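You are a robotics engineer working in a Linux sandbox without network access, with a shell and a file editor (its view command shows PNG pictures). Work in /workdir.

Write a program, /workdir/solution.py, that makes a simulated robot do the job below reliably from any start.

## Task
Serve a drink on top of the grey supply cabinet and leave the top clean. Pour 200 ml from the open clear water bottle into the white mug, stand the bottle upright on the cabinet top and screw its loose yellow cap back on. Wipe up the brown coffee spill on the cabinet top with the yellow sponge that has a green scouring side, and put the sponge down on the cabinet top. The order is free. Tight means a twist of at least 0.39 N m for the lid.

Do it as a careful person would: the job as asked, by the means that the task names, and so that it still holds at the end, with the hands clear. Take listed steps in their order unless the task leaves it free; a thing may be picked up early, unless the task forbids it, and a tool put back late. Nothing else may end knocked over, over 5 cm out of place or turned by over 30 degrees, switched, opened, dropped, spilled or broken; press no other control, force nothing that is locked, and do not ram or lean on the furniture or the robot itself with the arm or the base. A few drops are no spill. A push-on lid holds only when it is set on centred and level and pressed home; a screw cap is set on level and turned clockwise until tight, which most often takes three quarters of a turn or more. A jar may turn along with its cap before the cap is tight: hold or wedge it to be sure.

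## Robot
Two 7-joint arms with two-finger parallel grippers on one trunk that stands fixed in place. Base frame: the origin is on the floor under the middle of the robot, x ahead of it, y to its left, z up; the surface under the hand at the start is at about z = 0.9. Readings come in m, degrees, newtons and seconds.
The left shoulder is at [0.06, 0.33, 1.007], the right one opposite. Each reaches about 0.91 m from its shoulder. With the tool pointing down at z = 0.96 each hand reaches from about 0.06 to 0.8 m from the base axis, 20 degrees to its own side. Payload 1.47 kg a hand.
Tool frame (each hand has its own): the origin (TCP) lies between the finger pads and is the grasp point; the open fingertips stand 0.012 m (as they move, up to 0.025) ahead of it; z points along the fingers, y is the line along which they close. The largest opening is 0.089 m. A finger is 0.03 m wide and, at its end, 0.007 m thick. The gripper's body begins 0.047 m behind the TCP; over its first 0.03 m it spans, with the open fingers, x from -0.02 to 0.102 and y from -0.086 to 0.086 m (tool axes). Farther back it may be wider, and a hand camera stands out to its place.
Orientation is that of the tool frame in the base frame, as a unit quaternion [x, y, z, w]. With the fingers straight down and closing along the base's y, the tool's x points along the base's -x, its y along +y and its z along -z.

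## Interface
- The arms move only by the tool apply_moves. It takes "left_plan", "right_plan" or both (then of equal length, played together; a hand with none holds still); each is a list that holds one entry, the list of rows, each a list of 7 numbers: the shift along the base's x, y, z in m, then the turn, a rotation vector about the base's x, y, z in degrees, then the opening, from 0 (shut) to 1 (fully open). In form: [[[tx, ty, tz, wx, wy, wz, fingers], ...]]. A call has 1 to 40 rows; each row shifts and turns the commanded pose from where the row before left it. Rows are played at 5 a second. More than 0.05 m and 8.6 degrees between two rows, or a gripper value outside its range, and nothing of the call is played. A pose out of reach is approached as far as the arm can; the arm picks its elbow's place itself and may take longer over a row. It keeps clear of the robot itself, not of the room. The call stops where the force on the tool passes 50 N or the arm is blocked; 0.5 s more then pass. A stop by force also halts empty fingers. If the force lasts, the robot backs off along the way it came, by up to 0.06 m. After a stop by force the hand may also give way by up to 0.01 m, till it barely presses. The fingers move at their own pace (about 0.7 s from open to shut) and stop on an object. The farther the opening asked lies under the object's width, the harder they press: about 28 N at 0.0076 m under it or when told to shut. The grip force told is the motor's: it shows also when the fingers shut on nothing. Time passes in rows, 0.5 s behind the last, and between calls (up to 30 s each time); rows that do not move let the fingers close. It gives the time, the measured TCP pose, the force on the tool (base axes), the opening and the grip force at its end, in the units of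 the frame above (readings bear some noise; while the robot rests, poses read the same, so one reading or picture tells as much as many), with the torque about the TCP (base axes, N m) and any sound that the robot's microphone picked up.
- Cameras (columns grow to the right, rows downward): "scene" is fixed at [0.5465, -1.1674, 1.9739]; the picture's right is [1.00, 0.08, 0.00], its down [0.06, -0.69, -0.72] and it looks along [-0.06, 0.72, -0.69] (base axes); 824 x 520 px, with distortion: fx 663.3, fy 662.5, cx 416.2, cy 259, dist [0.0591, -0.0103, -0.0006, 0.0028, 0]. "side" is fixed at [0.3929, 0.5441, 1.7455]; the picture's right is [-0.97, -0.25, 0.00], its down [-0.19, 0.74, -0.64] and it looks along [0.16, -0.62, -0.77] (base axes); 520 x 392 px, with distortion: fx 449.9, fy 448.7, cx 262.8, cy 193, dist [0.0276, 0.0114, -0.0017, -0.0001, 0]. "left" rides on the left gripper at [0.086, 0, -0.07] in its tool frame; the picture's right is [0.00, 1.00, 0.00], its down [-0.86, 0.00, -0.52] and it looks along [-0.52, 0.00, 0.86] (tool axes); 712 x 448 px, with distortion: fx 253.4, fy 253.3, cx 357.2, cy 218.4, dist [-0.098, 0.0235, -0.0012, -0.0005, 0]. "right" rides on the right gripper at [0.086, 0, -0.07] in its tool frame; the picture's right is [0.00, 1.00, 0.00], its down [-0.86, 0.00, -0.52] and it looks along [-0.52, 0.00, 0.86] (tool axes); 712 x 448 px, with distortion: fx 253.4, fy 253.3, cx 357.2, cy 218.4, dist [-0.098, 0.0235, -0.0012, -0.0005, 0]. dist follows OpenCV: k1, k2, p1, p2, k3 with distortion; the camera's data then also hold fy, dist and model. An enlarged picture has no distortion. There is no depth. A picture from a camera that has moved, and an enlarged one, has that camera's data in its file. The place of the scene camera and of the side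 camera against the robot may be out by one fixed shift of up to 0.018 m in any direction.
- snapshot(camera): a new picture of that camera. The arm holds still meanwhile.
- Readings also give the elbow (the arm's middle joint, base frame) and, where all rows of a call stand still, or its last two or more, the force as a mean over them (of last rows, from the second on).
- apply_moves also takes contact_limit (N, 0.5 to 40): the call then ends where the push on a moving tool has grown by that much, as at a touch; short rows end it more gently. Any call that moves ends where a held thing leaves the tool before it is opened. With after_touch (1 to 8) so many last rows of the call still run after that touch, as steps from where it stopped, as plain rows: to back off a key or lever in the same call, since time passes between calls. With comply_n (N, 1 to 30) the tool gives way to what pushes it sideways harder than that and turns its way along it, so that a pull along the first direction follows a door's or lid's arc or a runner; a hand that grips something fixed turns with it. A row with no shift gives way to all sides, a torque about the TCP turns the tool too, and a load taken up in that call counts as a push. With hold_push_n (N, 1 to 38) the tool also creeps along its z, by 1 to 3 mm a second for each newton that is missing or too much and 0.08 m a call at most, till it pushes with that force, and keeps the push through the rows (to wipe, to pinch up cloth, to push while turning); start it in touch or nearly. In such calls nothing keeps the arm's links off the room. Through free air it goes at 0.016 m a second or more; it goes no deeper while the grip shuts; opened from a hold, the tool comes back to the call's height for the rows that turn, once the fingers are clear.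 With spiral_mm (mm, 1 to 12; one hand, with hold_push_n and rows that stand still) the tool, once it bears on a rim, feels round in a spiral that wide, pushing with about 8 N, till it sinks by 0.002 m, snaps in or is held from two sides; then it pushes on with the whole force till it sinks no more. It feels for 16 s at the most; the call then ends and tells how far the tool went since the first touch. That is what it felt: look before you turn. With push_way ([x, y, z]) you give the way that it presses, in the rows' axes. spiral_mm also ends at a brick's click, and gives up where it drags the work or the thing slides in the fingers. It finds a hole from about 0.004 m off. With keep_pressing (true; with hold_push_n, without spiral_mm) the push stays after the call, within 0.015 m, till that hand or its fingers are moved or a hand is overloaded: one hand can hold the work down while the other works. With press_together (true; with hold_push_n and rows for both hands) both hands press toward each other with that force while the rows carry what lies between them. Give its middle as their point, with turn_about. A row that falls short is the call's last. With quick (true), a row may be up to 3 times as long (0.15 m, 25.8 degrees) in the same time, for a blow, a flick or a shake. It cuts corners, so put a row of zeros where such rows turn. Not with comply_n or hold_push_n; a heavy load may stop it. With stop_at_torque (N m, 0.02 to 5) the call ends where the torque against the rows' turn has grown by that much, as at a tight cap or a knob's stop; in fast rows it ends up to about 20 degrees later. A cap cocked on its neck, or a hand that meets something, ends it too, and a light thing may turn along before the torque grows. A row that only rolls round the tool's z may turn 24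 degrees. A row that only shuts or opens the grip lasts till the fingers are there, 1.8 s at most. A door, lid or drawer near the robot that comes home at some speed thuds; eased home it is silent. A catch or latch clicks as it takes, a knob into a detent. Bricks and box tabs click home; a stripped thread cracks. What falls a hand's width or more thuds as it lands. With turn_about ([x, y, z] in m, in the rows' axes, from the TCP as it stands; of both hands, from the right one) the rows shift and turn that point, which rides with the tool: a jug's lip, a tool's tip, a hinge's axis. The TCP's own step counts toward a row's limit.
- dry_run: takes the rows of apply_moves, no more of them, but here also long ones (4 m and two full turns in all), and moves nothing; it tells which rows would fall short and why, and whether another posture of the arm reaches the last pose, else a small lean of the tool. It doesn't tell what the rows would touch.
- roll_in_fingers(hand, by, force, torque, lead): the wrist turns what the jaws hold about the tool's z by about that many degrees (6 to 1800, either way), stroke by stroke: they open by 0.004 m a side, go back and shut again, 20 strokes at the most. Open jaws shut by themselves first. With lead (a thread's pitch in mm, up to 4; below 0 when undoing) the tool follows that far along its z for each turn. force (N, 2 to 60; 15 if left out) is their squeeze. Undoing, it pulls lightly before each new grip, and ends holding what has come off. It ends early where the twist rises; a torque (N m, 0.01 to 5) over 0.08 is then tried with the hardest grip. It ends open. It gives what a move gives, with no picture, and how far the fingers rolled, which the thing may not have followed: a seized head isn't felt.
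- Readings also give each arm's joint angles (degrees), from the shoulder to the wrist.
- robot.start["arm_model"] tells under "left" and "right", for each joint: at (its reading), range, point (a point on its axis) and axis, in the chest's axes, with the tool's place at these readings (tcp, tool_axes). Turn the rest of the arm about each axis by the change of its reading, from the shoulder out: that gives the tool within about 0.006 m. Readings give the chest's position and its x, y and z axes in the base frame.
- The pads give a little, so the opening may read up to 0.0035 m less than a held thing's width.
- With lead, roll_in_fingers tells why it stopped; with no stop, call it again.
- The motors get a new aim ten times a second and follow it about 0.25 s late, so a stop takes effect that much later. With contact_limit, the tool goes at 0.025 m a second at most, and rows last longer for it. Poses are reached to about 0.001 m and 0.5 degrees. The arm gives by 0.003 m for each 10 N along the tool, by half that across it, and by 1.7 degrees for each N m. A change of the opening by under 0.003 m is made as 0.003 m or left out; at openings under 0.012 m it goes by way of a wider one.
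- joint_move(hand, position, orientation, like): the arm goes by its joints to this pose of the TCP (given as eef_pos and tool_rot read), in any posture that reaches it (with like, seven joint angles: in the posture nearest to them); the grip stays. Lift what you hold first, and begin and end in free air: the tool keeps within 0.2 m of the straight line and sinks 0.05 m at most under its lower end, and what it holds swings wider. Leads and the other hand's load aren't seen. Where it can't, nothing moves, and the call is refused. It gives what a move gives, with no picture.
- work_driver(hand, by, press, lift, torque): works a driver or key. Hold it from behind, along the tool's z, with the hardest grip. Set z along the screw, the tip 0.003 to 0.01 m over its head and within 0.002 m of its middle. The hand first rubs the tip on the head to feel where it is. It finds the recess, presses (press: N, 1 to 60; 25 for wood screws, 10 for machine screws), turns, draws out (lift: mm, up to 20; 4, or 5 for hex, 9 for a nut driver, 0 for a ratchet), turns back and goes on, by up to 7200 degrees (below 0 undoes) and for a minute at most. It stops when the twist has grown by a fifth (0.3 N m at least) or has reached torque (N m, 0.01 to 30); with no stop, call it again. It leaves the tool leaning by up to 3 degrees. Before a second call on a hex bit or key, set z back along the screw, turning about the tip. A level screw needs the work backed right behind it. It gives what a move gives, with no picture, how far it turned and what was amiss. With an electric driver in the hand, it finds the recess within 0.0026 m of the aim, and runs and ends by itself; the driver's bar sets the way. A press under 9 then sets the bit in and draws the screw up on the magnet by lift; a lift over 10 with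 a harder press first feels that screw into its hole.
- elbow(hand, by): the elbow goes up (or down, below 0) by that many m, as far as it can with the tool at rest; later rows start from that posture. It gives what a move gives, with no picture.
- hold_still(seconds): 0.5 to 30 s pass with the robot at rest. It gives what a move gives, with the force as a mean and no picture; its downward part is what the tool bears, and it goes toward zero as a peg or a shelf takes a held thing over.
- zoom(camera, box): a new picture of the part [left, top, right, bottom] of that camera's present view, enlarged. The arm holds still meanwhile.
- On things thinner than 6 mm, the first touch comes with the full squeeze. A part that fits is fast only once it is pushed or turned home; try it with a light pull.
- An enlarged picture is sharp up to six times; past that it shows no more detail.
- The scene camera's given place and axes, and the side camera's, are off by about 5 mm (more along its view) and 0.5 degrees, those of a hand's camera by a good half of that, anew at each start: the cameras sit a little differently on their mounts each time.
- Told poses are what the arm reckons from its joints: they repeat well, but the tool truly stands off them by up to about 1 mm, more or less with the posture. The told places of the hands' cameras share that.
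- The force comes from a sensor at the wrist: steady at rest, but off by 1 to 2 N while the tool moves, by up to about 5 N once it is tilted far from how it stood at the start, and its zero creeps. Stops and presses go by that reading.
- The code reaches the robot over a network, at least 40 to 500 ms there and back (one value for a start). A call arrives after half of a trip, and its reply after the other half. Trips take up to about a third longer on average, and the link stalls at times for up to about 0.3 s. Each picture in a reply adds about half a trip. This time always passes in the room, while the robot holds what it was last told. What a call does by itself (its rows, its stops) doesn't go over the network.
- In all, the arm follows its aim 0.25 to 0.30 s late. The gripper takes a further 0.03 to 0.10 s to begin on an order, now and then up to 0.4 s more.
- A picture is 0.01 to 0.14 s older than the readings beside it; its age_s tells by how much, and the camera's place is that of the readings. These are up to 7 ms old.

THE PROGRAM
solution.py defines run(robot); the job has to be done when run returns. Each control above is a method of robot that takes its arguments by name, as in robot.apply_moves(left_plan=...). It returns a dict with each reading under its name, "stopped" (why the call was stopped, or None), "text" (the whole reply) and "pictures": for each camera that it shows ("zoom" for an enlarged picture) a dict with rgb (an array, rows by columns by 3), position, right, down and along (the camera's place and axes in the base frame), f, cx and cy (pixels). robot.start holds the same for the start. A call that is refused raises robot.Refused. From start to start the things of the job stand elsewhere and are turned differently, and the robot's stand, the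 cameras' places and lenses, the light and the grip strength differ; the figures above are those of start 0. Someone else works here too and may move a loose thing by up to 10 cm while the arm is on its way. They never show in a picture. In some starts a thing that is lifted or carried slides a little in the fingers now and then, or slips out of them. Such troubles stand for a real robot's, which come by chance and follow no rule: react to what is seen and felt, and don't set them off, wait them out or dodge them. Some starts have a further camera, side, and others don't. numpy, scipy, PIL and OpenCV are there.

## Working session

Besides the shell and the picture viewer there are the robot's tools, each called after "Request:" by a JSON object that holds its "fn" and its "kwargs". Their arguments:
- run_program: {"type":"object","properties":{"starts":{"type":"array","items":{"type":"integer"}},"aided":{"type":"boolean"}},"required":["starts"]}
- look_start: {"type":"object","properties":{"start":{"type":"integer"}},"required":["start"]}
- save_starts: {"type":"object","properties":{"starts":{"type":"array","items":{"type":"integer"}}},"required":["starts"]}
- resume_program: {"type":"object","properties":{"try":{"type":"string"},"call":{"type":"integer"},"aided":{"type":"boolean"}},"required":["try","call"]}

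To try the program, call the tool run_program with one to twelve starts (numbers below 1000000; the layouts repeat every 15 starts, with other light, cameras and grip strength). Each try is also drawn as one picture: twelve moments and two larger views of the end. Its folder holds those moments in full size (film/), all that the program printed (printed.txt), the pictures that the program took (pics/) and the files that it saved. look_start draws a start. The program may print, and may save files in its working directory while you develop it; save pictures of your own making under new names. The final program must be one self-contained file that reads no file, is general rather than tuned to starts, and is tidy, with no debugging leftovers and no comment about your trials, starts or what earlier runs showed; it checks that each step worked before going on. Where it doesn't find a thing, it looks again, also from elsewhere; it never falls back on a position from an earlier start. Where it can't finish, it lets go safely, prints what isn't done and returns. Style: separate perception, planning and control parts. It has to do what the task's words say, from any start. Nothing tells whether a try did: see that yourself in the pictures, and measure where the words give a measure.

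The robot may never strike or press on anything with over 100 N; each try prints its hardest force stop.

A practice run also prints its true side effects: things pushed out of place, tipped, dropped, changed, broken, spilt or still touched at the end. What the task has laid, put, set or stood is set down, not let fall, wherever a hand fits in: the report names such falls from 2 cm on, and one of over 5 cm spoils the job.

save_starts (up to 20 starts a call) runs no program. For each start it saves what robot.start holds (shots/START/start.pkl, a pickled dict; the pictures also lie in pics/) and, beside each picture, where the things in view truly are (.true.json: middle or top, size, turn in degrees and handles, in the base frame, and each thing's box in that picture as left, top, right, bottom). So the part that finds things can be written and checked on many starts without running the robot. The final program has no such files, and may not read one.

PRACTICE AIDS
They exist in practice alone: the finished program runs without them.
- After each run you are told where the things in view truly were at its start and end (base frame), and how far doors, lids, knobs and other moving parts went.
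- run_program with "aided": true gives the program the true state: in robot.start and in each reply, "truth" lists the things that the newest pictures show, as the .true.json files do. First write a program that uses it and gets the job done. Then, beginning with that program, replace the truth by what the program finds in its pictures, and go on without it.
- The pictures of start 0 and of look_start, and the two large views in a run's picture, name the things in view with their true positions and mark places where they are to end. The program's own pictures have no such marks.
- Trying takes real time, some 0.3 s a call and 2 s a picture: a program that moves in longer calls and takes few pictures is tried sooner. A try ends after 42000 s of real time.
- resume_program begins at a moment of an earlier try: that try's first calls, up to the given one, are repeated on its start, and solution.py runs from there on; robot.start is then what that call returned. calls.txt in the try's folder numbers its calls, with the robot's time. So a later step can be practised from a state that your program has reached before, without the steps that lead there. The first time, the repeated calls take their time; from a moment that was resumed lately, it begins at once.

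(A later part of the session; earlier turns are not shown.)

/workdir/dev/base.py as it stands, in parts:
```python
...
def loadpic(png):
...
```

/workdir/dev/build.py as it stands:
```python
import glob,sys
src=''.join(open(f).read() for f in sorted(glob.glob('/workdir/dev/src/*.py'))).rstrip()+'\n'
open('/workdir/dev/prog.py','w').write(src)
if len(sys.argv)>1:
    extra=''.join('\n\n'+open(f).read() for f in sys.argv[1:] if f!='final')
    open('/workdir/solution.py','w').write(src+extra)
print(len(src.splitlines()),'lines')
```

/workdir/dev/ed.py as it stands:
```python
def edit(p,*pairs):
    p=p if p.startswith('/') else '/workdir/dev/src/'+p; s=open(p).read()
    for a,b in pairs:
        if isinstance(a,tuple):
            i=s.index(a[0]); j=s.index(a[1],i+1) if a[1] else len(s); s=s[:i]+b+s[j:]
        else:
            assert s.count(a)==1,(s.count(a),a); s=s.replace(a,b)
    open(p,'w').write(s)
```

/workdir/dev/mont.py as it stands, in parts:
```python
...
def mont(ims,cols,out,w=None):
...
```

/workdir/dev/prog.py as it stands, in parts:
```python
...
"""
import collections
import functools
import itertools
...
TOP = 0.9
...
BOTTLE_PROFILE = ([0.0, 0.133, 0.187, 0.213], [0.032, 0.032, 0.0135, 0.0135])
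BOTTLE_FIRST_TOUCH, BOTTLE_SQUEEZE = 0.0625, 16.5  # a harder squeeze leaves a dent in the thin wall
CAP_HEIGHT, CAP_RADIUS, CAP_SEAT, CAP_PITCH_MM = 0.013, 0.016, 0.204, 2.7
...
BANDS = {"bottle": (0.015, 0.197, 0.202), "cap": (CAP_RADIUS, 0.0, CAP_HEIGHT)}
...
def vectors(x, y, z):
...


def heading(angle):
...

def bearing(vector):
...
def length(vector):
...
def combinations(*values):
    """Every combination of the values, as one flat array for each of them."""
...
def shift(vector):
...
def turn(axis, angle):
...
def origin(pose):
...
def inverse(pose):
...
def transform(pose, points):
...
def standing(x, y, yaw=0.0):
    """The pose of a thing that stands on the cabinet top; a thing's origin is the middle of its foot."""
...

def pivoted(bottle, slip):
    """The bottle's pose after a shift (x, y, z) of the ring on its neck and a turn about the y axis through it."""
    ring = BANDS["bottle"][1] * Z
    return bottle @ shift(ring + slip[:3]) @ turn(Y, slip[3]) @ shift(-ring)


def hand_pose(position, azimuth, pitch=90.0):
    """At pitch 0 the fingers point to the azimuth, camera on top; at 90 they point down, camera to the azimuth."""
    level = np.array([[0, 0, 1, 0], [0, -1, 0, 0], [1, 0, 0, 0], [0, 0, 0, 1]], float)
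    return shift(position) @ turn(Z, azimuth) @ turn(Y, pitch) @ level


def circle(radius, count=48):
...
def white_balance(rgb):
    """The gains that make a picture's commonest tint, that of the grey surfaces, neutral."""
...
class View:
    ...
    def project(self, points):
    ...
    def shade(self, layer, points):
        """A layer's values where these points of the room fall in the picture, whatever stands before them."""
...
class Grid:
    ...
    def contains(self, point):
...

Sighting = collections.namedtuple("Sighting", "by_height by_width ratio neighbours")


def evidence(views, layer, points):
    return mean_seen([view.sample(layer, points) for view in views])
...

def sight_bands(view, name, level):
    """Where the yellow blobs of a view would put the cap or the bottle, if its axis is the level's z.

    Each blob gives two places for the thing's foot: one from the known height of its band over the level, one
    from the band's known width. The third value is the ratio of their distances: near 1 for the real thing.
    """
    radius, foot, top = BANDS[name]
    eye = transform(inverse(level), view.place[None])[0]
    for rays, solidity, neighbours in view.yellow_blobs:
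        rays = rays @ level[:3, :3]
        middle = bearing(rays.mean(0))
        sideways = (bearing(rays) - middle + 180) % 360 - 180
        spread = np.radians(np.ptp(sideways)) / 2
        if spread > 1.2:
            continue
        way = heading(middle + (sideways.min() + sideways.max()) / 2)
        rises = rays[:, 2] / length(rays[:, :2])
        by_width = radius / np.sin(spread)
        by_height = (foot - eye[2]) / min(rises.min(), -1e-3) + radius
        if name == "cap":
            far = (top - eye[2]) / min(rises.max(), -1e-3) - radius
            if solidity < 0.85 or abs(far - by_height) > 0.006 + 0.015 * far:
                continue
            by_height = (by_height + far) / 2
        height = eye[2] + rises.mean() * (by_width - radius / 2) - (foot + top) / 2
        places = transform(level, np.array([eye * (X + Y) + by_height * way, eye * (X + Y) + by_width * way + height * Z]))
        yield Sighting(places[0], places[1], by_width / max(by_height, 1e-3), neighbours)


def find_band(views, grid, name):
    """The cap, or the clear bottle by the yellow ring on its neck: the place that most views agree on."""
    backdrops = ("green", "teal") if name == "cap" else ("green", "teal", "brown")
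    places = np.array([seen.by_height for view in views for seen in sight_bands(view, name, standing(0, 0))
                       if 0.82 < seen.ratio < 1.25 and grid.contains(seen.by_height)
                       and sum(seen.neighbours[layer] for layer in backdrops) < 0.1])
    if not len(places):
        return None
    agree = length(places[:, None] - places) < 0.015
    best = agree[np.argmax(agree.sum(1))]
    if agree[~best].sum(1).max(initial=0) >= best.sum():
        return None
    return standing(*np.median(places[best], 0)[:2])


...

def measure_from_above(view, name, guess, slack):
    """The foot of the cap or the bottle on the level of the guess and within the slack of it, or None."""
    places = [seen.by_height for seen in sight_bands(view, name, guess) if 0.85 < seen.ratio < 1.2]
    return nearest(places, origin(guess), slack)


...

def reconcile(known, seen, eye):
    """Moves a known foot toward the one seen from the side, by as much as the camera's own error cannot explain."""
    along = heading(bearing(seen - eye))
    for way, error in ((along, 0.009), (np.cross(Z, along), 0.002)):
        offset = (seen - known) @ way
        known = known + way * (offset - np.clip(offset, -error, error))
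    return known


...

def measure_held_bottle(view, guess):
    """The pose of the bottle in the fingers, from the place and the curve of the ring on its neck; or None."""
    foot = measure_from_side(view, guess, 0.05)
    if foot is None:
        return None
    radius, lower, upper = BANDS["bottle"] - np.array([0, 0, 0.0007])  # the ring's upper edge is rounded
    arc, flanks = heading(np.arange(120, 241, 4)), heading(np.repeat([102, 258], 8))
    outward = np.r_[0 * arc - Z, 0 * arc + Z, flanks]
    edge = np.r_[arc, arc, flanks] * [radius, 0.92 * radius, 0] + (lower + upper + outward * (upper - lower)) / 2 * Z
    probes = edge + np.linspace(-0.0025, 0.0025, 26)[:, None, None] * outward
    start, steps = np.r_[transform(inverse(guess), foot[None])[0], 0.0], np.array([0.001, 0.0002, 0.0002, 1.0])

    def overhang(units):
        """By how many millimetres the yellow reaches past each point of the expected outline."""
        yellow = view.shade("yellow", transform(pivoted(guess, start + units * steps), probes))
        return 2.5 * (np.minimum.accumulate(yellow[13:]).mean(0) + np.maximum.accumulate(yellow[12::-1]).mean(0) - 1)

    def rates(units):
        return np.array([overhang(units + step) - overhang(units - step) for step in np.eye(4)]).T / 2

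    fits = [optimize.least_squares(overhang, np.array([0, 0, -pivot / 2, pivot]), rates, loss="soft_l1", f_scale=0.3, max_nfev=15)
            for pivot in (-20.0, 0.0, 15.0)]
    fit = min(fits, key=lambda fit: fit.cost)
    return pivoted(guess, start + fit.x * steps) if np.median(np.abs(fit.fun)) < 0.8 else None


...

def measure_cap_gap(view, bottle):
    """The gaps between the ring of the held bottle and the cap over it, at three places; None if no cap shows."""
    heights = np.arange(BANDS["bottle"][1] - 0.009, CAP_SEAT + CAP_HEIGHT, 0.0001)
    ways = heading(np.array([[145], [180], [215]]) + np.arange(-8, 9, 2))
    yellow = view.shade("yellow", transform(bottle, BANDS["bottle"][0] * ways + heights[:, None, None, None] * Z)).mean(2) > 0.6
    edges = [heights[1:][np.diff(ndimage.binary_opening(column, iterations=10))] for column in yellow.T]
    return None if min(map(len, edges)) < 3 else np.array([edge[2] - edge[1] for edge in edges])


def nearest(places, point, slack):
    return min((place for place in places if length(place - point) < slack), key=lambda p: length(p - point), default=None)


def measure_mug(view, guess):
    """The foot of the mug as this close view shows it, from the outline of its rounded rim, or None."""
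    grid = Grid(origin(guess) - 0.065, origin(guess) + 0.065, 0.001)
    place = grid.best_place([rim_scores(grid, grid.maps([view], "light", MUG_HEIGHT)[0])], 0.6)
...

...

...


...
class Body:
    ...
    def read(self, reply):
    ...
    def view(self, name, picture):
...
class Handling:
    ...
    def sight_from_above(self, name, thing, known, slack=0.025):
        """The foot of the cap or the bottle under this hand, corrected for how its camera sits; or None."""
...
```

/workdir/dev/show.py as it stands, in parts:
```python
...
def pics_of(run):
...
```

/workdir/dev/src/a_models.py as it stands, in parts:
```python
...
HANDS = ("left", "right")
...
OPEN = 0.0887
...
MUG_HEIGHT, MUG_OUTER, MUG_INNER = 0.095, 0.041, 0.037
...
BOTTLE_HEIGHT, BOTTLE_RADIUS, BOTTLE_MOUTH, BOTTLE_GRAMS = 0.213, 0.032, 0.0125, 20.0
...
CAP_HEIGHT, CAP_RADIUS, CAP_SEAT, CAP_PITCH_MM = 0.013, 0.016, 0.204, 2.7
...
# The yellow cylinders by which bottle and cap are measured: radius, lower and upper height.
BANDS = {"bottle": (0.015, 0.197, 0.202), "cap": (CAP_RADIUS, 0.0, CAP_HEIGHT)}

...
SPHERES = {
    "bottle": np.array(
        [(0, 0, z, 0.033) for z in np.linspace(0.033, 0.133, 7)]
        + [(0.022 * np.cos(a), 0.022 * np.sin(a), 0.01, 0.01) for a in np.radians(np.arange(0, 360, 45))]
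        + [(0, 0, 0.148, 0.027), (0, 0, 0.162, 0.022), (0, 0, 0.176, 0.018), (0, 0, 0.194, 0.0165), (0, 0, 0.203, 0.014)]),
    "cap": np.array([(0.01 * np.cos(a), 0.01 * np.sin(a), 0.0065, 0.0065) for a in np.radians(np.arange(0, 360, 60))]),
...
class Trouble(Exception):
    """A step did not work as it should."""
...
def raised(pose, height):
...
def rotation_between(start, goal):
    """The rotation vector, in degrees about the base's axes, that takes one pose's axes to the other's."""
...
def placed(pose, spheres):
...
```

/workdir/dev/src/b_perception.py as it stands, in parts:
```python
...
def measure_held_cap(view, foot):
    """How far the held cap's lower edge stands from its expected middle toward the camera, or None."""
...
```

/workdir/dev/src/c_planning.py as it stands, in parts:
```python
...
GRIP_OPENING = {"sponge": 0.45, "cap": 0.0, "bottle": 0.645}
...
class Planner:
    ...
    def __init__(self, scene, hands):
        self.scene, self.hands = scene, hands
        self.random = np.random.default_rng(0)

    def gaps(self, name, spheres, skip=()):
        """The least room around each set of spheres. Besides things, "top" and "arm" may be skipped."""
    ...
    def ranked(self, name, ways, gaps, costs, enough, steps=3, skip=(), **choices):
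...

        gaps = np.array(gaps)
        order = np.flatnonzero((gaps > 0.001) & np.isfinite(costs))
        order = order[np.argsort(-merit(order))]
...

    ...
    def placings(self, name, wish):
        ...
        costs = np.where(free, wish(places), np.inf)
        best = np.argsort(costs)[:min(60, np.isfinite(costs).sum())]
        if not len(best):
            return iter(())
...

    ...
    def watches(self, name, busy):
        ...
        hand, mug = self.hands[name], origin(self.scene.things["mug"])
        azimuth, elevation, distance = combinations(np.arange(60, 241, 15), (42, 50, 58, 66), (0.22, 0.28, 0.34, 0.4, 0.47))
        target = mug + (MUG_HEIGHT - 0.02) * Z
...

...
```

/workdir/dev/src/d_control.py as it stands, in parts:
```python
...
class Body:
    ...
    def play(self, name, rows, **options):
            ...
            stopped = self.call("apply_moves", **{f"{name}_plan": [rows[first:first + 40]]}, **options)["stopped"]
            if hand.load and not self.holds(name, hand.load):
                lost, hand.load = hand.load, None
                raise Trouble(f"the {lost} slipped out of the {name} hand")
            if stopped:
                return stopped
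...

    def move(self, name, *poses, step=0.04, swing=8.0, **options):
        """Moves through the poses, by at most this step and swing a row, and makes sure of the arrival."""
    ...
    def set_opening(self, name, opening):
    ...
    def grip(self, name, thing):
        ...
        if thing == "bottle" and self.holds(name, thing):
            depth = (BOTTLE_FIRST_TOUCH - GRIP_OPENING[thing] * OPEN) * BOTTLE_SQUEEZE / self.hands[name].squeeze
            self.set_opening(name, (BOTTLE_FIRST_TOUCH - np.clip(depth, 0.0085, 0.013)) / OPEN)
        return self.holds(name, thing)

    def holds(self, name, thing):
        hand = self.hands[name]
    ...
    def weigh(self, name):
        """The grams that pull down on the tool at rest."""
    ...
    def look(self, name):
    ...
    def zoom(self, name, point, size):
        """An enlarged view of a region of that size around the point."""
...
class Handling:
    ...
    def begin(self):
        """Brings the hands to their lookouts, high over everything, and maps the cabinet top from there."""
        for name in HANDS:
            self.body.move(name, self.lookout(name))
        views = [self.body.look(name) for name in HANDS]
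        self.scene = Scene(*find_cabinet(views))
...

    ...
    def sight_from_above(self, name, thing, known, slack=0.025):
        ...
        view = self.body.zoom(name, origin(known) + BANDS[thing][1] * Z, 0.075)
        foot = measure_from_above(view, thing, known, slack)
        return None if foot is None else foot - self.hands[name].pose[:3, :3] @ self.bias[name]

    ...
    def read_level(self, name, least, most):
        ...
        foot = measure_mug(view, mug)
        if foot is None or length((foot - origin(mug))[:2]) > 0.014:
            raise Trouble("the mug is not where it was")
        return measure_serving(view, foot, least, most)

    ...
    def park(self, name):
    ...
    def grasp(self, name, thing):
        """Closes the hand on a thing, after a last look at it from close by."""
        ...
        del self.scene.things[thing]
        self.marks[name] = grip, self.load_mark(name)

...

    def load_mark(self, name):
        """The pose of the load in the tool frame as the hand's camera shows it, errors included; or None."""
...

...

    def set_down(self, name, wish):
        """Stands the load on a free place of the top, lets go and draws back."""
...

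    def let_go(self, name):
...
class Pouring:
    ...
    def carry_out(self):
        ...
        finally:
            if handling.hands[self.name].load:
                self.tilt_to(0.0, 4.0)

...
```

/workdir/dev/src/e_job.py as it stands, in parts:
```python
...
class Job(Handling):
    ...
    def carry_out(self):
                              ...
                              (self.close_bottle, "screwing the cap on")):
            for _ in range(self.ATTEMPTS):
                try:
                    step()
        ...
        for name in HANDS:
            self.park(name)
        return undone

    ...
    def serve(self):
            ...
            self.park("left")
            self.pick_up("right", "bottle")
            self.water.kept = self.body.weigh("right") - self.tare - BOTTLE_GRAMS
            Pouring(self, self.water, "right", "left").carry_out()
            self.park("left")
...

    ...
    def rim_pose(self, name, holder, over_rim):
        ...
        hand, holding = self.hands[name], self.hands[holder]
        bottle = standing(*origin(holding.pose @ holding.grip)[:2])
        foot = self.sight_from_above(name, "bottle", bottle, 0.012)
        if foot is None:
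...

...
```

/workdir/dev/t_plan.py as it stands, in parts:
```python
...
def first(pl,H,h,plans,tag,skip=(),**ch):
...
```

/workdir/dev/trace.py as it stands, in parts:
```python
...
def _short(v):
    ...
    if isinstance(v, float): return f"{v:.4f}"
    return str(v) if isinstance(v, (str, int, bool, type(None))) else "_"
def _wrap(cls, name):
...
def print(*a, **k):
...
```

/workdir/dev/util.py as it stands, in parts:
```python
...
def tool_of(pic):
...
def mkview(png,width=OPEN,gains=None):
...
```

View /workdir/view/a.png

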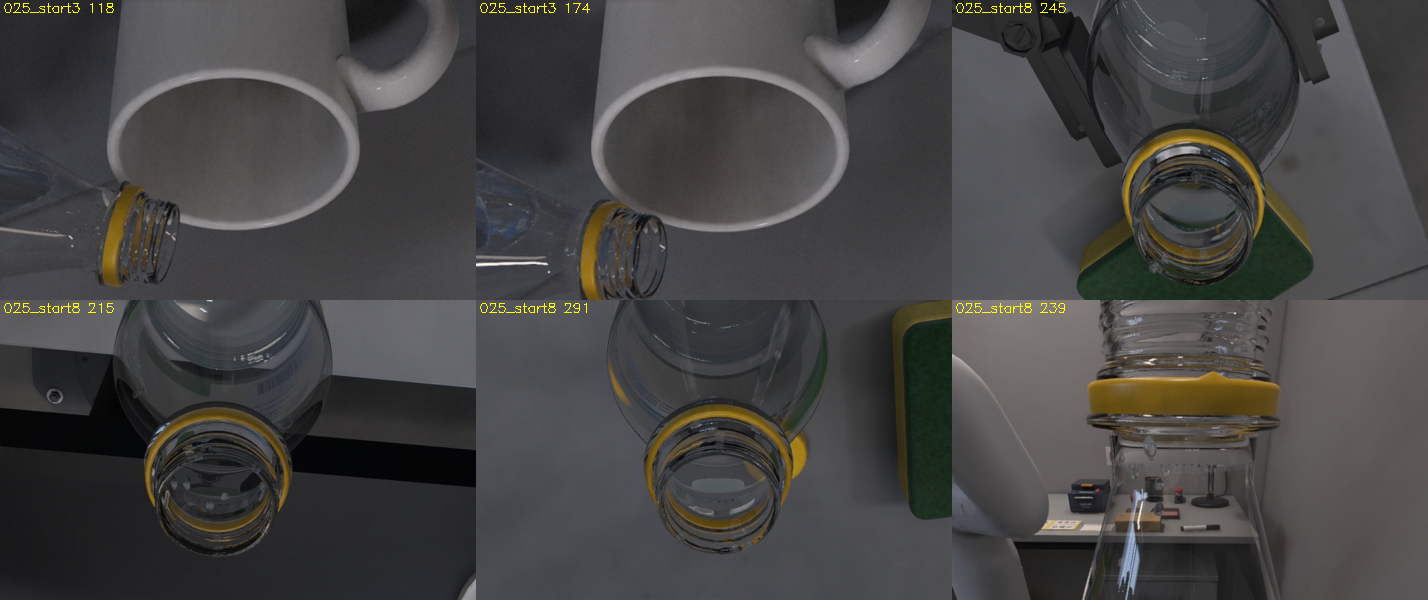

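```bash
cd /workdir/dev && cp prog.py ../keep/v2_prog.py && python - <<'E'
from ed import edit
edit('a_models.py',
(("def pivoted(","def hand_pose(position"),'''def slid(grip, pivot, slide, aside=0.0):
    """A grip after the thing has slid along its own axis, pivoted on the pads and moved along their line."""
    return shift(vectors(0, aside, 0)) @ turn(Y, pivot) @ grip @ shift(vectors(0, 0, slide))


'''),
("BOTTLE_FIRST_TOUCH, BOTTLE_SQUEEZE = 0.0625, 16.5  # a harder squeeze leaves a dent in the thin wall",
 "BOTTLE_SQUEEZE, SQUEEZE_PER_METRE = 17.5, 2200.0  # a much harder squeeze leaves a dent in the thin wall\nBOTTLE_SQUASH = 0.92  # its width in the fingers, as a share of its own"),
)
edit('b_perception.py',
('Sighting = collections.namedtuple("Sighting", "by_height by_width ratio neighbours")\n\n\n',''),
(("def sight_bands(","    if not len(places):"),'''def sight_bands(view, name):
    """The places on the top at which the cap or the bottle would show as one of the view's yellow blobs.

    The known height of the thing's band gives one distance and its known width another; they have to agree.
    """
    radius, foot, top = BANDS[name]
    backdrops = ("green", "teal") if name == "cap" else ("green", "teal", "brown")
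    for rays, solidity, neighbours in view.yellow_blobs:
        middle = bearing(rays.mean(0))
        sideways = (bearing(rays) - middle + 180) % 360 - 180
        rises = np.minimum(rays[:, 2] / length(rays[:, :2]), -1e-3)
        distance = (TOP + foot - view.place[2]) / rises.min() + radius
        if name == "cap":
            far = (TOP + top - view.place[2]) / rises.max() - radius
            if solidity < 0.85 or abs(far - distance) > 0.006 + 0.015 * far:
                continue
            distance = (distance + far) / 2
        by_width = radius / np.sin(np.radians(np.ptp(sideways)) / 2)
        if 0.82 < by_width / distance < 1.25 and sum(neighbours[layer] for layer in backdrops) < 0.1:
            yield vectors(*view.place[:2], TOP) + distance * heading(middle + (sideways.min() + sideways.max()) / 2)


def find_band(views, grid, name):
    """The cap, or the clear bottle by the yellow ring on its neck: the place that most views agree on."""
    places = np.array([place for view in views for place in sight_bands(view, name) if grid.contains(place)])
'''),
(("def measure_from_above(","def reconcile("),'''def fit_band(view, name, pose_of, axes, squash=1.0):
    """The values for which the pose of the cap or the bottle lays its yellow band on the one in view, or None.

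    Every combination of the values on the axes is tried. The best is then fitted to the band's lower edge and
    flanks, which works also where something yellow shows behind a part of it.
    """
    radius, lower, upper = BANDS[name]
    eye = transform(inverse(pose_of(*np.zeros(len(axes)))), view.place[None])[0]
    tangent = np.degrees(np.arccos(min(radius / length(eye[:2]), 0.4)))
    arc, flanks = (heading(bearing(eye) + tangent * shares) for shares in (np.linspace(-0.85, 0.85, 24), np.repeat([-1, 1], 6)))
    ways, sides = np.r_[arc, flanks, arc[::2]], np.r_[[-1] * 24, [0] * 12, [1] * 12][:, None]
    edge = ways * [radius, squash * radius, 0] + (lower + upper + sides * (upper - lower)) / 2 * Z
    outward = ways + sides * Z

    def yellow(values, reaches, part):
        points = edge[part] + np.reshape(reaches, (-1, 1, 1)) * outward[part]
        return view.shade("yellow", transform(pose_of(*values)[..., None, :, :], points))

    def overhang(units):
        """By how many millimetres the yellow reaches past each point of the outline."""
        line = yellow(start + units * steps, np.linspace(-0.001, 0.0015, 26), slice(36))
        return 0.1 * (np.minimum.accumulate(line[10:]).sum(0) + np.maximum.accumulate(line[9::-1]).sum(0) - 10.5)

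    def rates(units):
        return np.array([overhang(units + step) - overhang(units - step) for step in 0.25 * np.eye(len(axes))]).T / 0.5

    trials, steps = np.array(combinations(*axes)), np.array([axis[1] - axis[0] for axis in axes])
    contrast = yellow(trials, [-0.0008, 0.0008], slice(None, None, 2)).mean(2) @ [1, -1]
    if contrast.max() < 0.35:
        return None
    start = trials[:, np.argmax(contrast)]
    return start + steps * optimize.least_squares(overhang, 0 * start, rates, loss="cauchy", f_scale=0.4, max_nfev=20).x


def measure_from_above(view, name, guess, slack, squash):
    """The foot of the cap or the bottle on the level of the guess and within the slack of it, or None."""
    offset = fit_band(view, name, lambda x, y: shift(vectors(x, y, 0)) @ guess, [np.arange(-slack, slack, 0.0008)] * 2, squash)
    return None if offset is None else origin(guess) + [*offset, 0]


def measure_from_side(view, guess, slack):
    """The foot of the bottle, in all three directions, from a camera about level with its ring; or None."""
    sight = origin(guess) + BANDS["bottle"][1] * Z - view.place
    ways = np.array([sight / length(sight), heading(bearing(sight) + 90), Z])
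    axes = np.arange(-slack, slack, 0.004), np.arange(-slack, slack, 0.001), np.arange(-0.009, 0.009, 0.001)
    offset = fit_band(view, "bottle", lambda *values: shift(vectors(*values) @ ways) @ guess, axes)
    return None if offset is None else origin(guess) + offset @ ways


'''),
(("def measure_held_bottle(","def measure_cap_gap("),'''def measure_held_bottle(view, tool, grip):
    """How far the bottle seems to have pivoted and slid from this grip, or None."""
    axes = np.arange(-20, 36, 1.5), np.arange(-0.03, 0.008, 0.001), np.arange(-0.003, 0.0031, 0.0015)
    values = fit_band(view, "bottle", lambda *values: tool @ slid(grip, *values), axes, BOTTLE_SQUASH)
    return None if values is None else values[:2]


'''),
(("def nearest(","def measure_mug("),''))
edit('a_models.py',("import collections\n",""))
E
python build.py; cat > t13.py <<'E'
from util import *
from show import pics_of
import re
def grip(pitch=0,h=.114): return inverse(hand_pose([0,0,h],0,pitch))
def held(p,g,G=grip()):
    v=mkview(p,gains=g); t=time.time(); r=measure_held_bottle(v,tool_of(loadpic(p)),G); held.t=time.time()-t
    return None if r is None else f'{r[0]:.1f}/{r[1]*1e3:.1f}'
def gain(run,n): return white_balance(loadpic(f'/workdir/data/{run}/pics/000_{n}.png')['rgb'])
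if __name__=='__main__':
    g=gain('021_start2','right')
    print('023',*[held(p,g) for p in sorted(glob.glob('/workdir/data/023_start2/pics/*right.png'))],held.t)
    P=pics_of('021_start2'); print('021',*[held(P[c],g) for c in (116,173,189,233,536)])
    P=pics_of('025_start2'); print('025',*[held(P[c],g,grip(20,.122)) for c in (57,70,74,87,120,130,137,140)],'|',*[held(P[c],g) for c in (195,199,258,265)])
    for run in ('025_start2','025_start3','025_start4','025_start7','025_start8','025_start10'):
        P=pics_of(run); L=open(f'/workdir/data/{run}/trace.txt').read().splitlines(); tr={}; print(run,end=' ')
        for l,nx,pv in zip(L,L[1:],['']+L):
            m=re.search(r'TRUTH (.*?) \[(.*?)\]',l)
            if m: tr[m[1]]=np.array(m[2].split(),float)
            m=re.match(r'\[(\d+) \S+ > sight_from_(above|side) (\w+) ?(\w*)',l)
            if m:
                c=int(m[1])+1; v=mkview(P[c],gains=gain(run,m[3])); name='cap' if m[4]=='cap' else 'bottle'
                T=standing(*tr['lid' if name=='cap' else 'water bottle'][:2]); o=re.search(r'< sight\S+ \[(.*?)\]',nx)
                if m[2]=='side': yaw=bearing(v.axes[2])
                h='rim_pose' in pv
                f=measure_from_above(v,name,T@turn(Z,yaw) if h else T,.025,.92 if h else 1) if m[2]=='above' else measure_from_side(v,T,.03)
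                s=lambda f:'None' if f is None else '%.1f,%.1f'%tuple((f-origin(T))[:2]*1e3)
                if m[2]=='above': print(c,name[0]+'h'*h,s(f),'(old',s(np.array(o[1].split(),float) if o else None)+')',end=' | ')
                elif run!='025_start3' or c<120: print(c,'s',None if f is None else '%.0f,%.0f,%.0f'%tuple((f-origin(T))@turn(Z,yaw)[:3,:3]*1e3),end=' | ')
        print()
E
python t13.py
```

```text
1700 lines
023 -4.1/-3.3 -4.0/-3.3 -4.0/-3.3 -3.4/-7.0 -3.4/-7.0 -3.1/-7.0 -3.2/-7.1 -3.2/-7.1 -3.5/-7.1 -3.2/-7.0 -3.5/-7.1 2.8/-7.7 2.7/-7.6 2.5/-7.8 2.8/-7.6 2.8/-7.6 2.7/-7.7 2.7/-7.7 2.7/-7.7 2.9/-7.6 2.6/-7.6 0.06921935081481934
021 -3.0/-3.2 -4.0/-3.3 19.1/-3.8 -1.4/-18.5 -2.8/-4.1
025 -8.1/-2.6 -8.1/-2.7 -1.2/-4.9 -1.1/-4.9 -1.0/-5.1 None None None | -5.0/-4.5 2.6/-8.3 2.3/-8.4 1.2/-10.5
025_start2 50 s -3,0,-1 | 53 s 1,0,-2 | 175 s 14,0,-4 | 178 s 2,-1,-3 | 304 s 16,-1,-4 | 307 s 4,0,-3 | 330 b 0.3,-0.4 (old 0.3,-0.5) | 335 b 1.3,0.9 (old -1.3,-0.2) | 342 c -1.6,-0.9 (old 0.0,0.1) | 356 s -2,1,-3 | 359 s 2,1,-3 | 365 bh -0.4,2.4 (old -0.8,1.8) | 
025_start3 30 s 26,3,-2 | 33 s 0,1,-2 | 97 s 25,3,-2 | 100 s -0,1,-2 | 564 b 2.9,-2.2 (old 3.1,-2.4) | 569 b -2.0,2.0 (old -1.9,1.8) | 576 c -3.3,1.9 (old 0.3,0.1) | 599 bh 2.9,1.9 (old 0.0,0.8) | 
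025_start4 13 s -8,2,1 | 16 s -4,2,1 | 80 s -7,1,0 | 83 s -4,2,1 | 191 b -1.6,0.6 (old -1.5,0.4) | 196 b -0.1,0.2 (old 0.0,0.0) | 203 c -0.4,-0.3 (old 0.1,0.3) | 217 s 10,3,-0 | 220 s -4,2,1 | 226 bh -2.0,-0.0 (old -1.7,0.7) | 
025_start7 50 s -5,2,3 | 53 s 11,4,3 | 164 b 0.2,-0.1 (old 0.5,-0.6) | 169 b 0.4,-0.3 (old 0.1,0.2) | 176 c -0.8,0.6 (old -0.2,0.3) | 190 s 10,4,3 | 193 s 20,7,3 | 199 bh -0.2,-1.7 (old -0.1,1.1) | 
025_start8 15 s 5,1,3 | 18 s 12,6,3 | 86 s -11,1,2 | 89 s -2,-1,3 | 184 s -12,1,2 | 187 s 16,-4,3 | 210 b 2.1,-1.4 (old 2.2,-1.6) | 215 b -1.0,1.8 (old -0.9,1.8) | 222 c 3.2,-0.0 (old 0.2,0.3) | 236 s 17,4,2 | 239 s 13,-4,3 | 245 bh 2.1,1.5 (old None) | 291 b 2.5,-1.9 (old None) | 304 b 2.4,-1.9 (old None) | 317 b 2.2,-1.3 (old None) | 330 b -0.5,-1.6 (old None) | 345 b -0.5,-1.6 (old 24.7,0.9) | 350 b -1.1,2.5 (old -1.0,2.4) | 365 b -0.6,-1.6 (old None) | 
025_start10 54 s -0,0,-2 | 57 s 3,-0,-3 | 82 s -0,3,-2 | 85 s 3,2,-3 | 229 b -3.1,0.5 (old -0.4,1.0) | 234 b 3.5,-0.3 (old 3.4,0.2) | 241 c 2.7,0.2 (old 1.6,0.8) | 255 s 1,-1,-2 | 258 s 4,-1,-3 | 264 bh 1.7,1.2 (old 3.1,2.9) | 
```

```bash
cd /workdir/dev && cat > t12.py <<'E'
from t13 import *
def draw(run,c,hand,f,T):
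    p=pics_of(run)[c]; v=mkview(p,gains=gain(run,hand)); b=shift(f(v,T))
    a0=bearing(v.place-origin(b))
    pts=v.project(transform(b,np.concatenate([heading(a0+np.arange(-80,81,8))*.015+h*Z for h in(.197,.202)])))
    lo=pts.min(0);hi=pts.max(0);w=hi[0]-lo[0];s=260/w;c=(lo+hi)/2;M=np.array([[s,0,175-s*c[0]],[0,s,95-s*c[1]]])
    a=cv2.warpAffine(cv2.imread(p),M,(350,190));y=cv2.warpAffine(np.uint8(v.layers['yellow']*255)[...,None].repeat(3,2),M,(350,190))
    for q in pts*s+M[:,2]: cv2.circle(y,tuple(np.int32(q)),2,(0,0,255),-1)
    return np.vstack([a,y])
A=lambda v,T:measure_from_above(v,'bottle',T,.025,1); S=lambda v,T:measure_from_side(v,T,.03)
mont([draw('025_start2',335,'left',A,standing(.457,.015)),draw('025_start10',229,'left',A,standing(.35,-.043)),draw('025_start3',30,'right',S,standing(.559,-.098)),draw('025_start7',193,'right',S,standing(.426,.021))],4,'/workdir/view/a.png')
E
python t12.py
```

```text
(no output)
```

View /workdir/view/a.png

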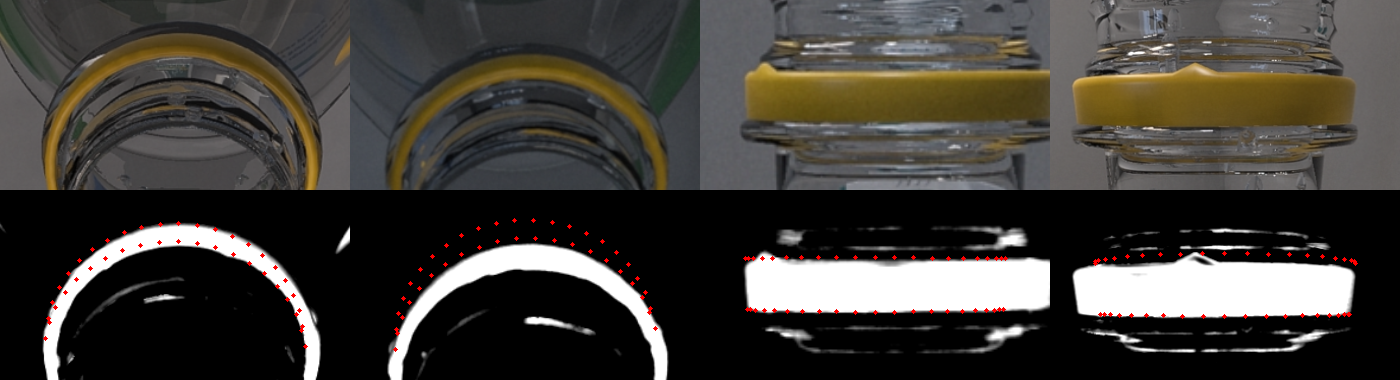

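```bash
cd /workdir/dev && python - <<'E'
from ed import edit
edit('b_perception.py',
(("    arc, flanks = (heading(bearing(eye)","        return 0.1 * (np.min"),'''    shares = np.r_[[-1] * 10, np.linspace(-0.85, 0.85, 24), [1] * 10]
    ways, on_flank = heading(bearing(eye) + tangent * shares), np.abs(shares[:, None]) == 1
    edge = ways * [radius, squash * radius, 0] + (lower + 0.4 * on_flank * (upper - lower)) * Z
    outward = np.where(on_flank, ways, 0.7 * (ways - Z))

    def yellow(values, reaches, part=slice(None)):
        points = edge[part] + np.reshape(reaches, (-1, 1, 1)) * outward[part]
        return view.shade("yellow", transform(pose_of(*values)[..., None, :, :], points))

    def overhang(units):
        """By how many millimetres the yellow reaches past each point of the outline."""
        line = yellow(start + units * steps, np.linspace(-0.001, 0.0015, 26))
'''),
("contrast.max() < 0.35","contrast.max() < 0.55"),("np.arange(-0.03, 0.008, 0.001)","np.arange(-0.045, 0.008, 0.001)"))
E
python build.py; python t13.py
```

```text
1700 lines
023 -4.2/-3.3 -4.1/-3.3 -4.1/-3.3 -3.5/-7.1 -3.4/-7.0 -3.1/-7.0 -3.2/-7.1 -3.1/-7.1 -3.5/-7.1 -3.2/-7.0 -3.5/-7.1 2.6/-7.8 2.4/-7.7 2.3/-7.9 2.7/-7.7 2.7/-7.7 2.6/-7.8 2.6/-7.7 2.6/-7.8 2.7/-7.7 2.4/-7.7 0.08557581901550293
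021 -3.1/-3.2 -4.1/-3.3 19.3/-3.5 -3.2/-19.6 1.7/2.8
025 -8.6/-3.3 -8.6/-3.3 -1.3/-5.0 -1.1/-5.0 -1.1/-5.5 None None None | -5.2/-4.5 2.4/-8.4 2.2/-8.5 1.3/-10.5
025_start2 50 s -3,0,-1 | 53 s 1,1,-3 | 175 s -2,-1,-3 | 178 s 2,-1,-3 | 304 s 0,1,-3 | 307 s 4,0,-3 | 330 b 0.3,-0.4 (old 0.3,-0.5) | 335 b -1.3,0.1 (old -1.3,-0.2) | 342 c -1.6,-0.9 (old 0.0,0.1) | 356 s -2,1,-3 | 359 s 2,1,-3 | 365 bh -0.3,2.4 (old -0.8,1.8) | 
025_start3 30 s -4,1,-1 | 33 s 0,1,-2 | 97 s -3,1,-1 | 100 s -0,1,-2 | 564 b 3.0,-2.1 (old 3.1,-2.4) | 569 b None (old -1.9,1.8) | 576 c -3.3,1.9 (old 0.3,0.1) | 599 bh 2.9,1.9 (old 0.0,0.8) | 
025_start4 13 s -7,2,1 | 16 s -4,2,1 | 80 s -7,1,0 | 83 s -4,2,1 | 191 b -1.5,0.6 (old -1.5,0.4) | 196 b None (old 0.0,0.0) | 203 c -0.4,-0.3 (old 0.1,0.3) | 217 s -8,2,0 | 220 s -4,2,1 | 226 bh -2.0,-0.0 (old -1.7,0.7) | 
025_start7 50 s -5,2,3 | 53 s -1,2,3 | 164 b None (old 0.5,-0.6) | 169 b None (old 0.1,0.2) | 176 c -0.8,0.6 (old -0.2,0.3) | 190 s -5,2,3 | 193 s -1,2,3 | 199 bh None (old -0.1,1.1) | 
025_start8 15 s -11,2,3 | 18 s -8,1,3 | 86 s -11,1,2 | 89 s -8,1,3 | 184 s -12,1,2 | 187 s -8,1,3 | 210 b 2.1,-1.4 (old 2.2,-1.6) | 215 b None (old -0.9,1.8) | 222 c 3.2,-0.0 (old 0.2,0.3) | 236 s -12,1,2 | 239 s -8,1,3 | 245 bh 2.1,1.5 (old None) | 291 b None (old None) | 304 b 2.3,-1.0 (old None) | 317 b None (old None) | 330 b None (old None) | 345 b None (old 24.7,0.9) | 350 b None (old -1.0,2.4) | 365 b None (old None) | 
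025_start10 54 s -0,0,-2 | 57 s 3,-0,-3 | 82 s -0,3,-2 | 85 s 3,2,-3 | 229 b None (old -0.4,1.0) | 234 b None (old 3.4,0.2) | 241 c 2.7,0.2 (old 1.6,0.8) | 255 s 2,-1,-2 | 258 s 4,-1,-3 | 264 bh 1.7,1.3 (old 3.1,2.9) | 
```

```bash
cd /workdir/dev && cat > t14.py <<'E'
from t13 import *
import prog,inspect
src=inspect.getsource(prog.fit_band)
cases=[('025_start3',569,.401,-.002),('025_start4',196,.397,.002),('025_start7',164,.426,.021),('025_start7',169,.426,.021),('025_start8',215,.349,-.062),('025_start8',291,.349,-.062),('025_start10',229,.35,-.043),('025_start2',330,.457,.015),('025_start2',330,.457,.065),('025_start10',229,.39,-.043)]
V=[mkview(pics_of(r)[c],gains=gain(r,'left')) for r,c,_,_ in cases]
for rad,probes in((.015,'[-0.0008, 0.0008]'),(.015,'[-0.0003, 0.0012]'),(.0154,'[-0.0006, 0.0008]'),(.0154,'[-0.0006, 0.0012]')):
    prog.BANDS['bottle']=(rad,.197,.202)
    exec(src.replace('[-0.0008, 0.0008]',probes).replace('if contrast.max() < 0.55','print("%.2f"%contrast.max(),end=" ")\n    if 0'),prog.__dict__)
    for v,(r,c,x,y) in zip(V,cases): print(((prog.measure_from_above(v,'bottle',standing(x,y),.025,1)[:2]-[x,y])*1e3).round(1),end=' | ')
    print()
E
python t14.py
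```

```text
0.51 [-2.  4.] | 0.72 [ 0.6 -0.4] | 0.50 [ 1.2 -0. ] | 0.47 [0.9 0.8] | 0.53 [-2.   1.8] | 0.54 [-0.6  3. ] | 0.51 [-1.5  0.5] | 0.56 [ 1.3 -0.4] | 0.27 [ -8.5 -23.5] | 0.25 [-24.   -6.7] | 
0.94 [-2.  4.] | 0.93 [ 0.9 -0.8] | 0.56 [ 1.2 -0. ] | 0.62 [0.9 0.8] | 0.70 [-2.   1.8] | 0.62 [ 1.3 -1.3] | 0.57 [-1.5  0.5] | 0.99 [ 1.3 -0.4] | 0.26 [ -6.6 -23.2] | 0.25 [-24.   -6.7] | 
0.98 [-2.4  3.9] | 0.92 [ 0.5 -1. ] | 0.66 [ 1.7 -0.2] | 0.53 [0.6 0.4] | 0.70 [-2.5  1.9] | 0.63 [ 1.6 -1.3] | 0.63 [-1.1  0.9] | 1.00 [ 1.8 -0.2] | 0.26 [-10.8 -23.9] | 0.24 [-24.2  -6.5] | 
1.00 [-2.4  3.9] | 0.99 [ 0.5 -1. ] | 0.87 [ 1.7 -0.2] | 0.69 [0.5 0.4] | 0.92 [-2.5  1.9] | 0.77 [ 1.6 -1.4] | 0.82 [-1.1  0.9] | 1.00 [ 1.8 -0.2] | 0.27 [ -7.1 -22.9] | 0.24 [-24.2  -6.5] | 
```

```bash
cd /workdir/dev && python - <<'E'
from ed import edit
edit('b_perception.py',("[-0.0008, 0.0008]","[-0.0006, 0.0012]"),("contrast.max() < 0.55","contrast.max() < 0.45"))
edit('a_models.py',('"bottle": (0.015, 0.197','"bottle": (0.0154, 0.197'),
("BOTTLE_SQUASH = 0.92","BOTTLE_BLIND_LEAN = 41.0  # leaning this far toward the hand's camera, the mouth hides the ring\nBOTTLE_SQUASH = 0.92"))
edit('d_control.py',
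(("            if hand.load and not self.holds(name, hand.load):","            if stopped:"),'''            if hand.load and not self.holds(name, hand.load):
                raise Trouble(f"the {hand.load} slipped out of the {name} hand")
'''),
(("            depth = (BOTTLE_FIRST","        return self.holds(name, thing)\n\n"),'''            farther = np.clip((BOTTLE_SQUEEZE - self.hands[name].squeeze) / SQUEEZE_PER_METRE, 0.0032, 0.006)
            self.set_opening(name, GRIP_OPENING[thing] - farther / OPEN)
'''),
("        foot = measure_from_above(view, thing, known, slack)\n","        foot = measure_from_above(view, thing, known, slack, 1.0 if thing in self.scene.things else BOTTLE_SQUASH)\n"),
('''        if foot is None or length((foot - origin(mug))[:2]) > 0.014:
''','''        sight = origin(mug) + MUG_HEIGHT * Z - view.place
        if foot is None or length(foot - origin(mug) - sight * (foot[2] - TOP) / sight[2]) > 0.018:
'''),
(("    def load_mark(","    def set_down("),'''    def load_mark(self, name, grip):
        """How the hand's camera sees the load against this grip, its own errors included; or None."""
        hand = self.hands[name]
        if hand.load == "bottle":
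            return measure_held_bottle(self.body.look(name), hand.pose, grip)
        pose = hand.pose @ grip
        return measure_held_cap(self.body.zoom(name, origin(pose), 0.07), pose) if hand.load == "cap" else None

    def follow_slip(self, name):
        """Corrects the grip by how the load has slid since it was taken. Returns how far at the pads, and its turn."""
        hand, (first, mark) = self.hands[name], self.marks[name]
        if mark is None:
            return 0.0, 0.0
        now = self.load_mark(name, first)
        if now is not None:
            grip = slid(first, *(now - mark)) if hand.load == "bottle" else shift((now - mark) * X) @ first
        elif hand.load == "bottle":
            grip = slid(first, BOTTLE_BLIND_LEAN + np.degrees(np.arcsin(first[2, 2])), 0.0)
        else:
            return np.inf, 0.0
        spheres = SPHERES[hand.load]
        if length(placed(grip, spheres) - placed(hand.grip, spheres)).max() > (0.002 if hand.load == "bottle" else 0.0005):
            hand.grip = grip
        return length(origin(hand.grip @ inverse(first))), length(rotation_between(first, hand.grip))

    def pick_up(self, name, thing):
        """Lifts a thing off the top. Returns its grams, if it is the bottle."""
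        self.grasp(name, thing)
        self.body.move(name, raised(self.hands[name].pose, 0.04), step=0.01)
        grams = self.body.weigh(name) - self.tare if thing == "bottle" else None
        if grams is not None and grams < 2 * BOTTLE_GRAMS:
            self.let_go(name)
            raise Trouble("the bottle slid back onto the top")
        return grams

'''),
("grip, self.load_mark(name)","grip, self.load_mark(name, grip)"),
("            if handling.hands[self.name].load:\n","            if self.body.holds(self.name, \"bottle\"):\n"),
)
edit('c_planning.py',
("        self.random = np.random.default_rng(0)\n","        self.random = np.random.default_rng(0)\n        self.variety = 0.0  # raised after a trouble, so that a step is not begun again in just the same way\n"),
("        gaps = np.array(gaps)\n","        gaps, costs = np.array(gaps), costs + self.random.uniform(0, self.variety, len(costs))\n"),
("        best = np.argsort(costs)[:min(60, np.isfinite(costs).sum())]\n","        best = np.argsort(costs)[:np.isfinite(costs).sum()]\n        best = np.r_[best[:40], best[40:280:8]]\n"),
("(42, 50, 58, 66), (0.22","(44, 50, 58, 66), (0.22"),
)
edit('e_job.py',
('''            self.pick_up("right", "bottle")
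            self.water.kept = self.body.weigh("right") - self.tare - BOTTLE_GRAMS
''','''            self.water.kept = self.pick_up("right", "bottle") - BOTTLE_GRAMS
'''),
("            for _ in range(self.ATTEMPTS):\n","            for attempt in range(self.ATTEMPTS):\n                self.planner.variety = 0.1 * min(attempt, 3)\n"),
(("        for name in HANDS:\n            hand = self.hands[name]\n            try:","                self.park(name)\n                self.body.set_opening"),'''        def standing_already(name):
            hand = self.hands[name]
            return bool(hand.load) and ((hand.pose @ hand.grip)[2, 3] < TOP + 0.004 or not self.body.holds(name, hand.load))

        for name in sorted(HANDS, key=lambda name: (not standing_already(name), bool(self.hands[name].load))):
            hand = self.hands[name]
            try:
                if standing_already(name):
                    self.let_go(name)
                elif hand.load:
                    foot = origin(hand.pose @ hand.grip)
                    self.set_down(name, lambda places: 3 * length((places - foot)[:, :2]))
'''))
E
python build.py; python t13.py | cut -c1-420
```

```text
1715 lines
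023 -5.6/-3.7 -5.5/-3.7 -5.6/-3.6 -4.9/-7.5 -4.9/-7.5 -4.7/-7.5 -4.6/-7.5 -4.5/-7.5 -4.9/-7.6 -4.7/-7.5 -4.9/-7.6 1.2/-8.4 1.0/-8.4 1.1/-8.5 1.4/-8.4 1.3/-8.4 1.2/-8.4 1.2/-8.4 1.2/-8.4 1.4/-8.4 1.0/-8.4 0.08885884284973145
021 -4.5/-3.6 -5.5/-3.7 18.6/-4.2 -4.8/-20.1 0.3/2.5
025 -9.8/-4.3 -9.8/-4.4 -2.1/-6.1 -2.0/-6.2 -2.0/-6.6 None None 9.8/-2.0 | -6.7/-4.9 1.1/-9.1 0.9/-9.1 -0.1/-11.2
025_start2 50 s 1,0,-3 | 53 s 3,0,-3 | 175 s 3,-1,-3 | 178 s 4,-1,-3 | 304 s 5,1,-3 | 307 s 6,0,-3 | 330 b 0.8,-0.2 (old 0.3,-0.5) | 335 b -1.8,-0.1 (old -1.3,-0.2) | 342 c -1.6,-0.9 (old 0.0,0.1) | 356 s 3,1,-3 | 359 s 4,1,-3 | 365 bh -0.2,2.9 (old -0.8,1.8) | 
025_start3 30 s 1,1,-1 | 33 s 2,1,-2 | 97 s 1,1,-1 | 100 s 2,1,-2 | 564 b 3.4,-2.1 (old 3.1,-2.4) | 569 b -2.4,1.9 (old -1.9,1.8) | 576 c -3.3,1.9 (old 0.3,0.1) | 599 bh 3.0,2.4 (old 0.0,0.8) | 
025_start4 13 s -3,2,1 | 16 s -2,2,1 | 80 s -3,1,0 | 83 s -2,2,1 | 191 b -1.0,0.7 (old -1.5,0.4) | 196 b -0.5,-0.0 (old 0.0,0.0) | 203 c -0.4,-0.3 (old 0.1,0.3) | 217 s -3,1,0 | 220 s -2,2,1 | 226 bh -1.9,0.4 (old -1.7,0.7) | 
025_start7 50 s -0,2,3 | 53 s 1,2,3 | 164 b 0.7,-0.2 (old 0.5,-0.6) | 169 b -0.4,0.4 (old 0.1,0.2) | 176 c -0.8,0.6 (old -0.2,0.3) | 190 s -1,2,3 | 193 s 0,2,3 | 199 bh 0.3,1.3 (old -0.1,1.1) | 
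025_start8 15 s -7,2,3 | 18 s -6,1,3 | 86 s -7,1,2 | 89 s -7,1,3 | 184 s -8,1,2 | 187 s -6,1,3 | 210 b 2.6,-1.4 (old 2.2,-1.6) | 215 b -1.5,1.9 (old -0.9,1.8) | 222 c 3.2,-0.0 (old 0.2,0.3) | 236 s -8,2,2 | 239 s -7,1,3 | 245 bh 2.3,2.0 (old None) | 291 b 2.6,-1.3 (old None) | 304 b 2.8,-1.2 (old None) | 317 b 2.7,-1.3 (old None) | 330 b 2.7,-1.3 (old None) | 345 b 2.7,-1.2 (old 24.7,0.9) | 350 b -1.6,2.5 (old -1.0,2
025_start10 54 s 4,-0,-2 | 57 s 5,-0,-3 | 82 s 5,2,-3 | 85 s 5,2,-3 | 229 b -0.0,1.2 (old -0.4,1.0) | 234 b 2.9,0.5 (old 3.4,0.2) | 241 c 2.7,0.2 (old 1.6,0.8) | 255 s 6,-1,-2 | 258 s 6,-1,-3 | 264 bh 1.9,1.8 (old 3.1,2.9) | 
```

```bash
cd /workdir/dev && python - <<'E'
from ed import edit
edit('a_models.py',('"cap": (CAP_RADIUS, 0.0, CAP_HEIGHT)}','"cap": (0.0164, 0.0, CAP_HEIGHT)}'))
edit('e_job.py',("        bottle = standing(*origin(holding.pose @ holding.grip)[:2])\n        foot = self.sight_from_above(name, \"bottle\", bottle, 0.012)","        foot = self.sight_from_above(name, \"bottle\", holding.pose @ holding.grip, 0.012)"))
edit('/workdir/dev/trace.py',("    return str(v) if isinstance(v, (str, int, bool","    return str(v) if isinstance(v, (np.integer, str, int, bool"))
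E
python build.py trace.py
```

```text
1714 lines
```

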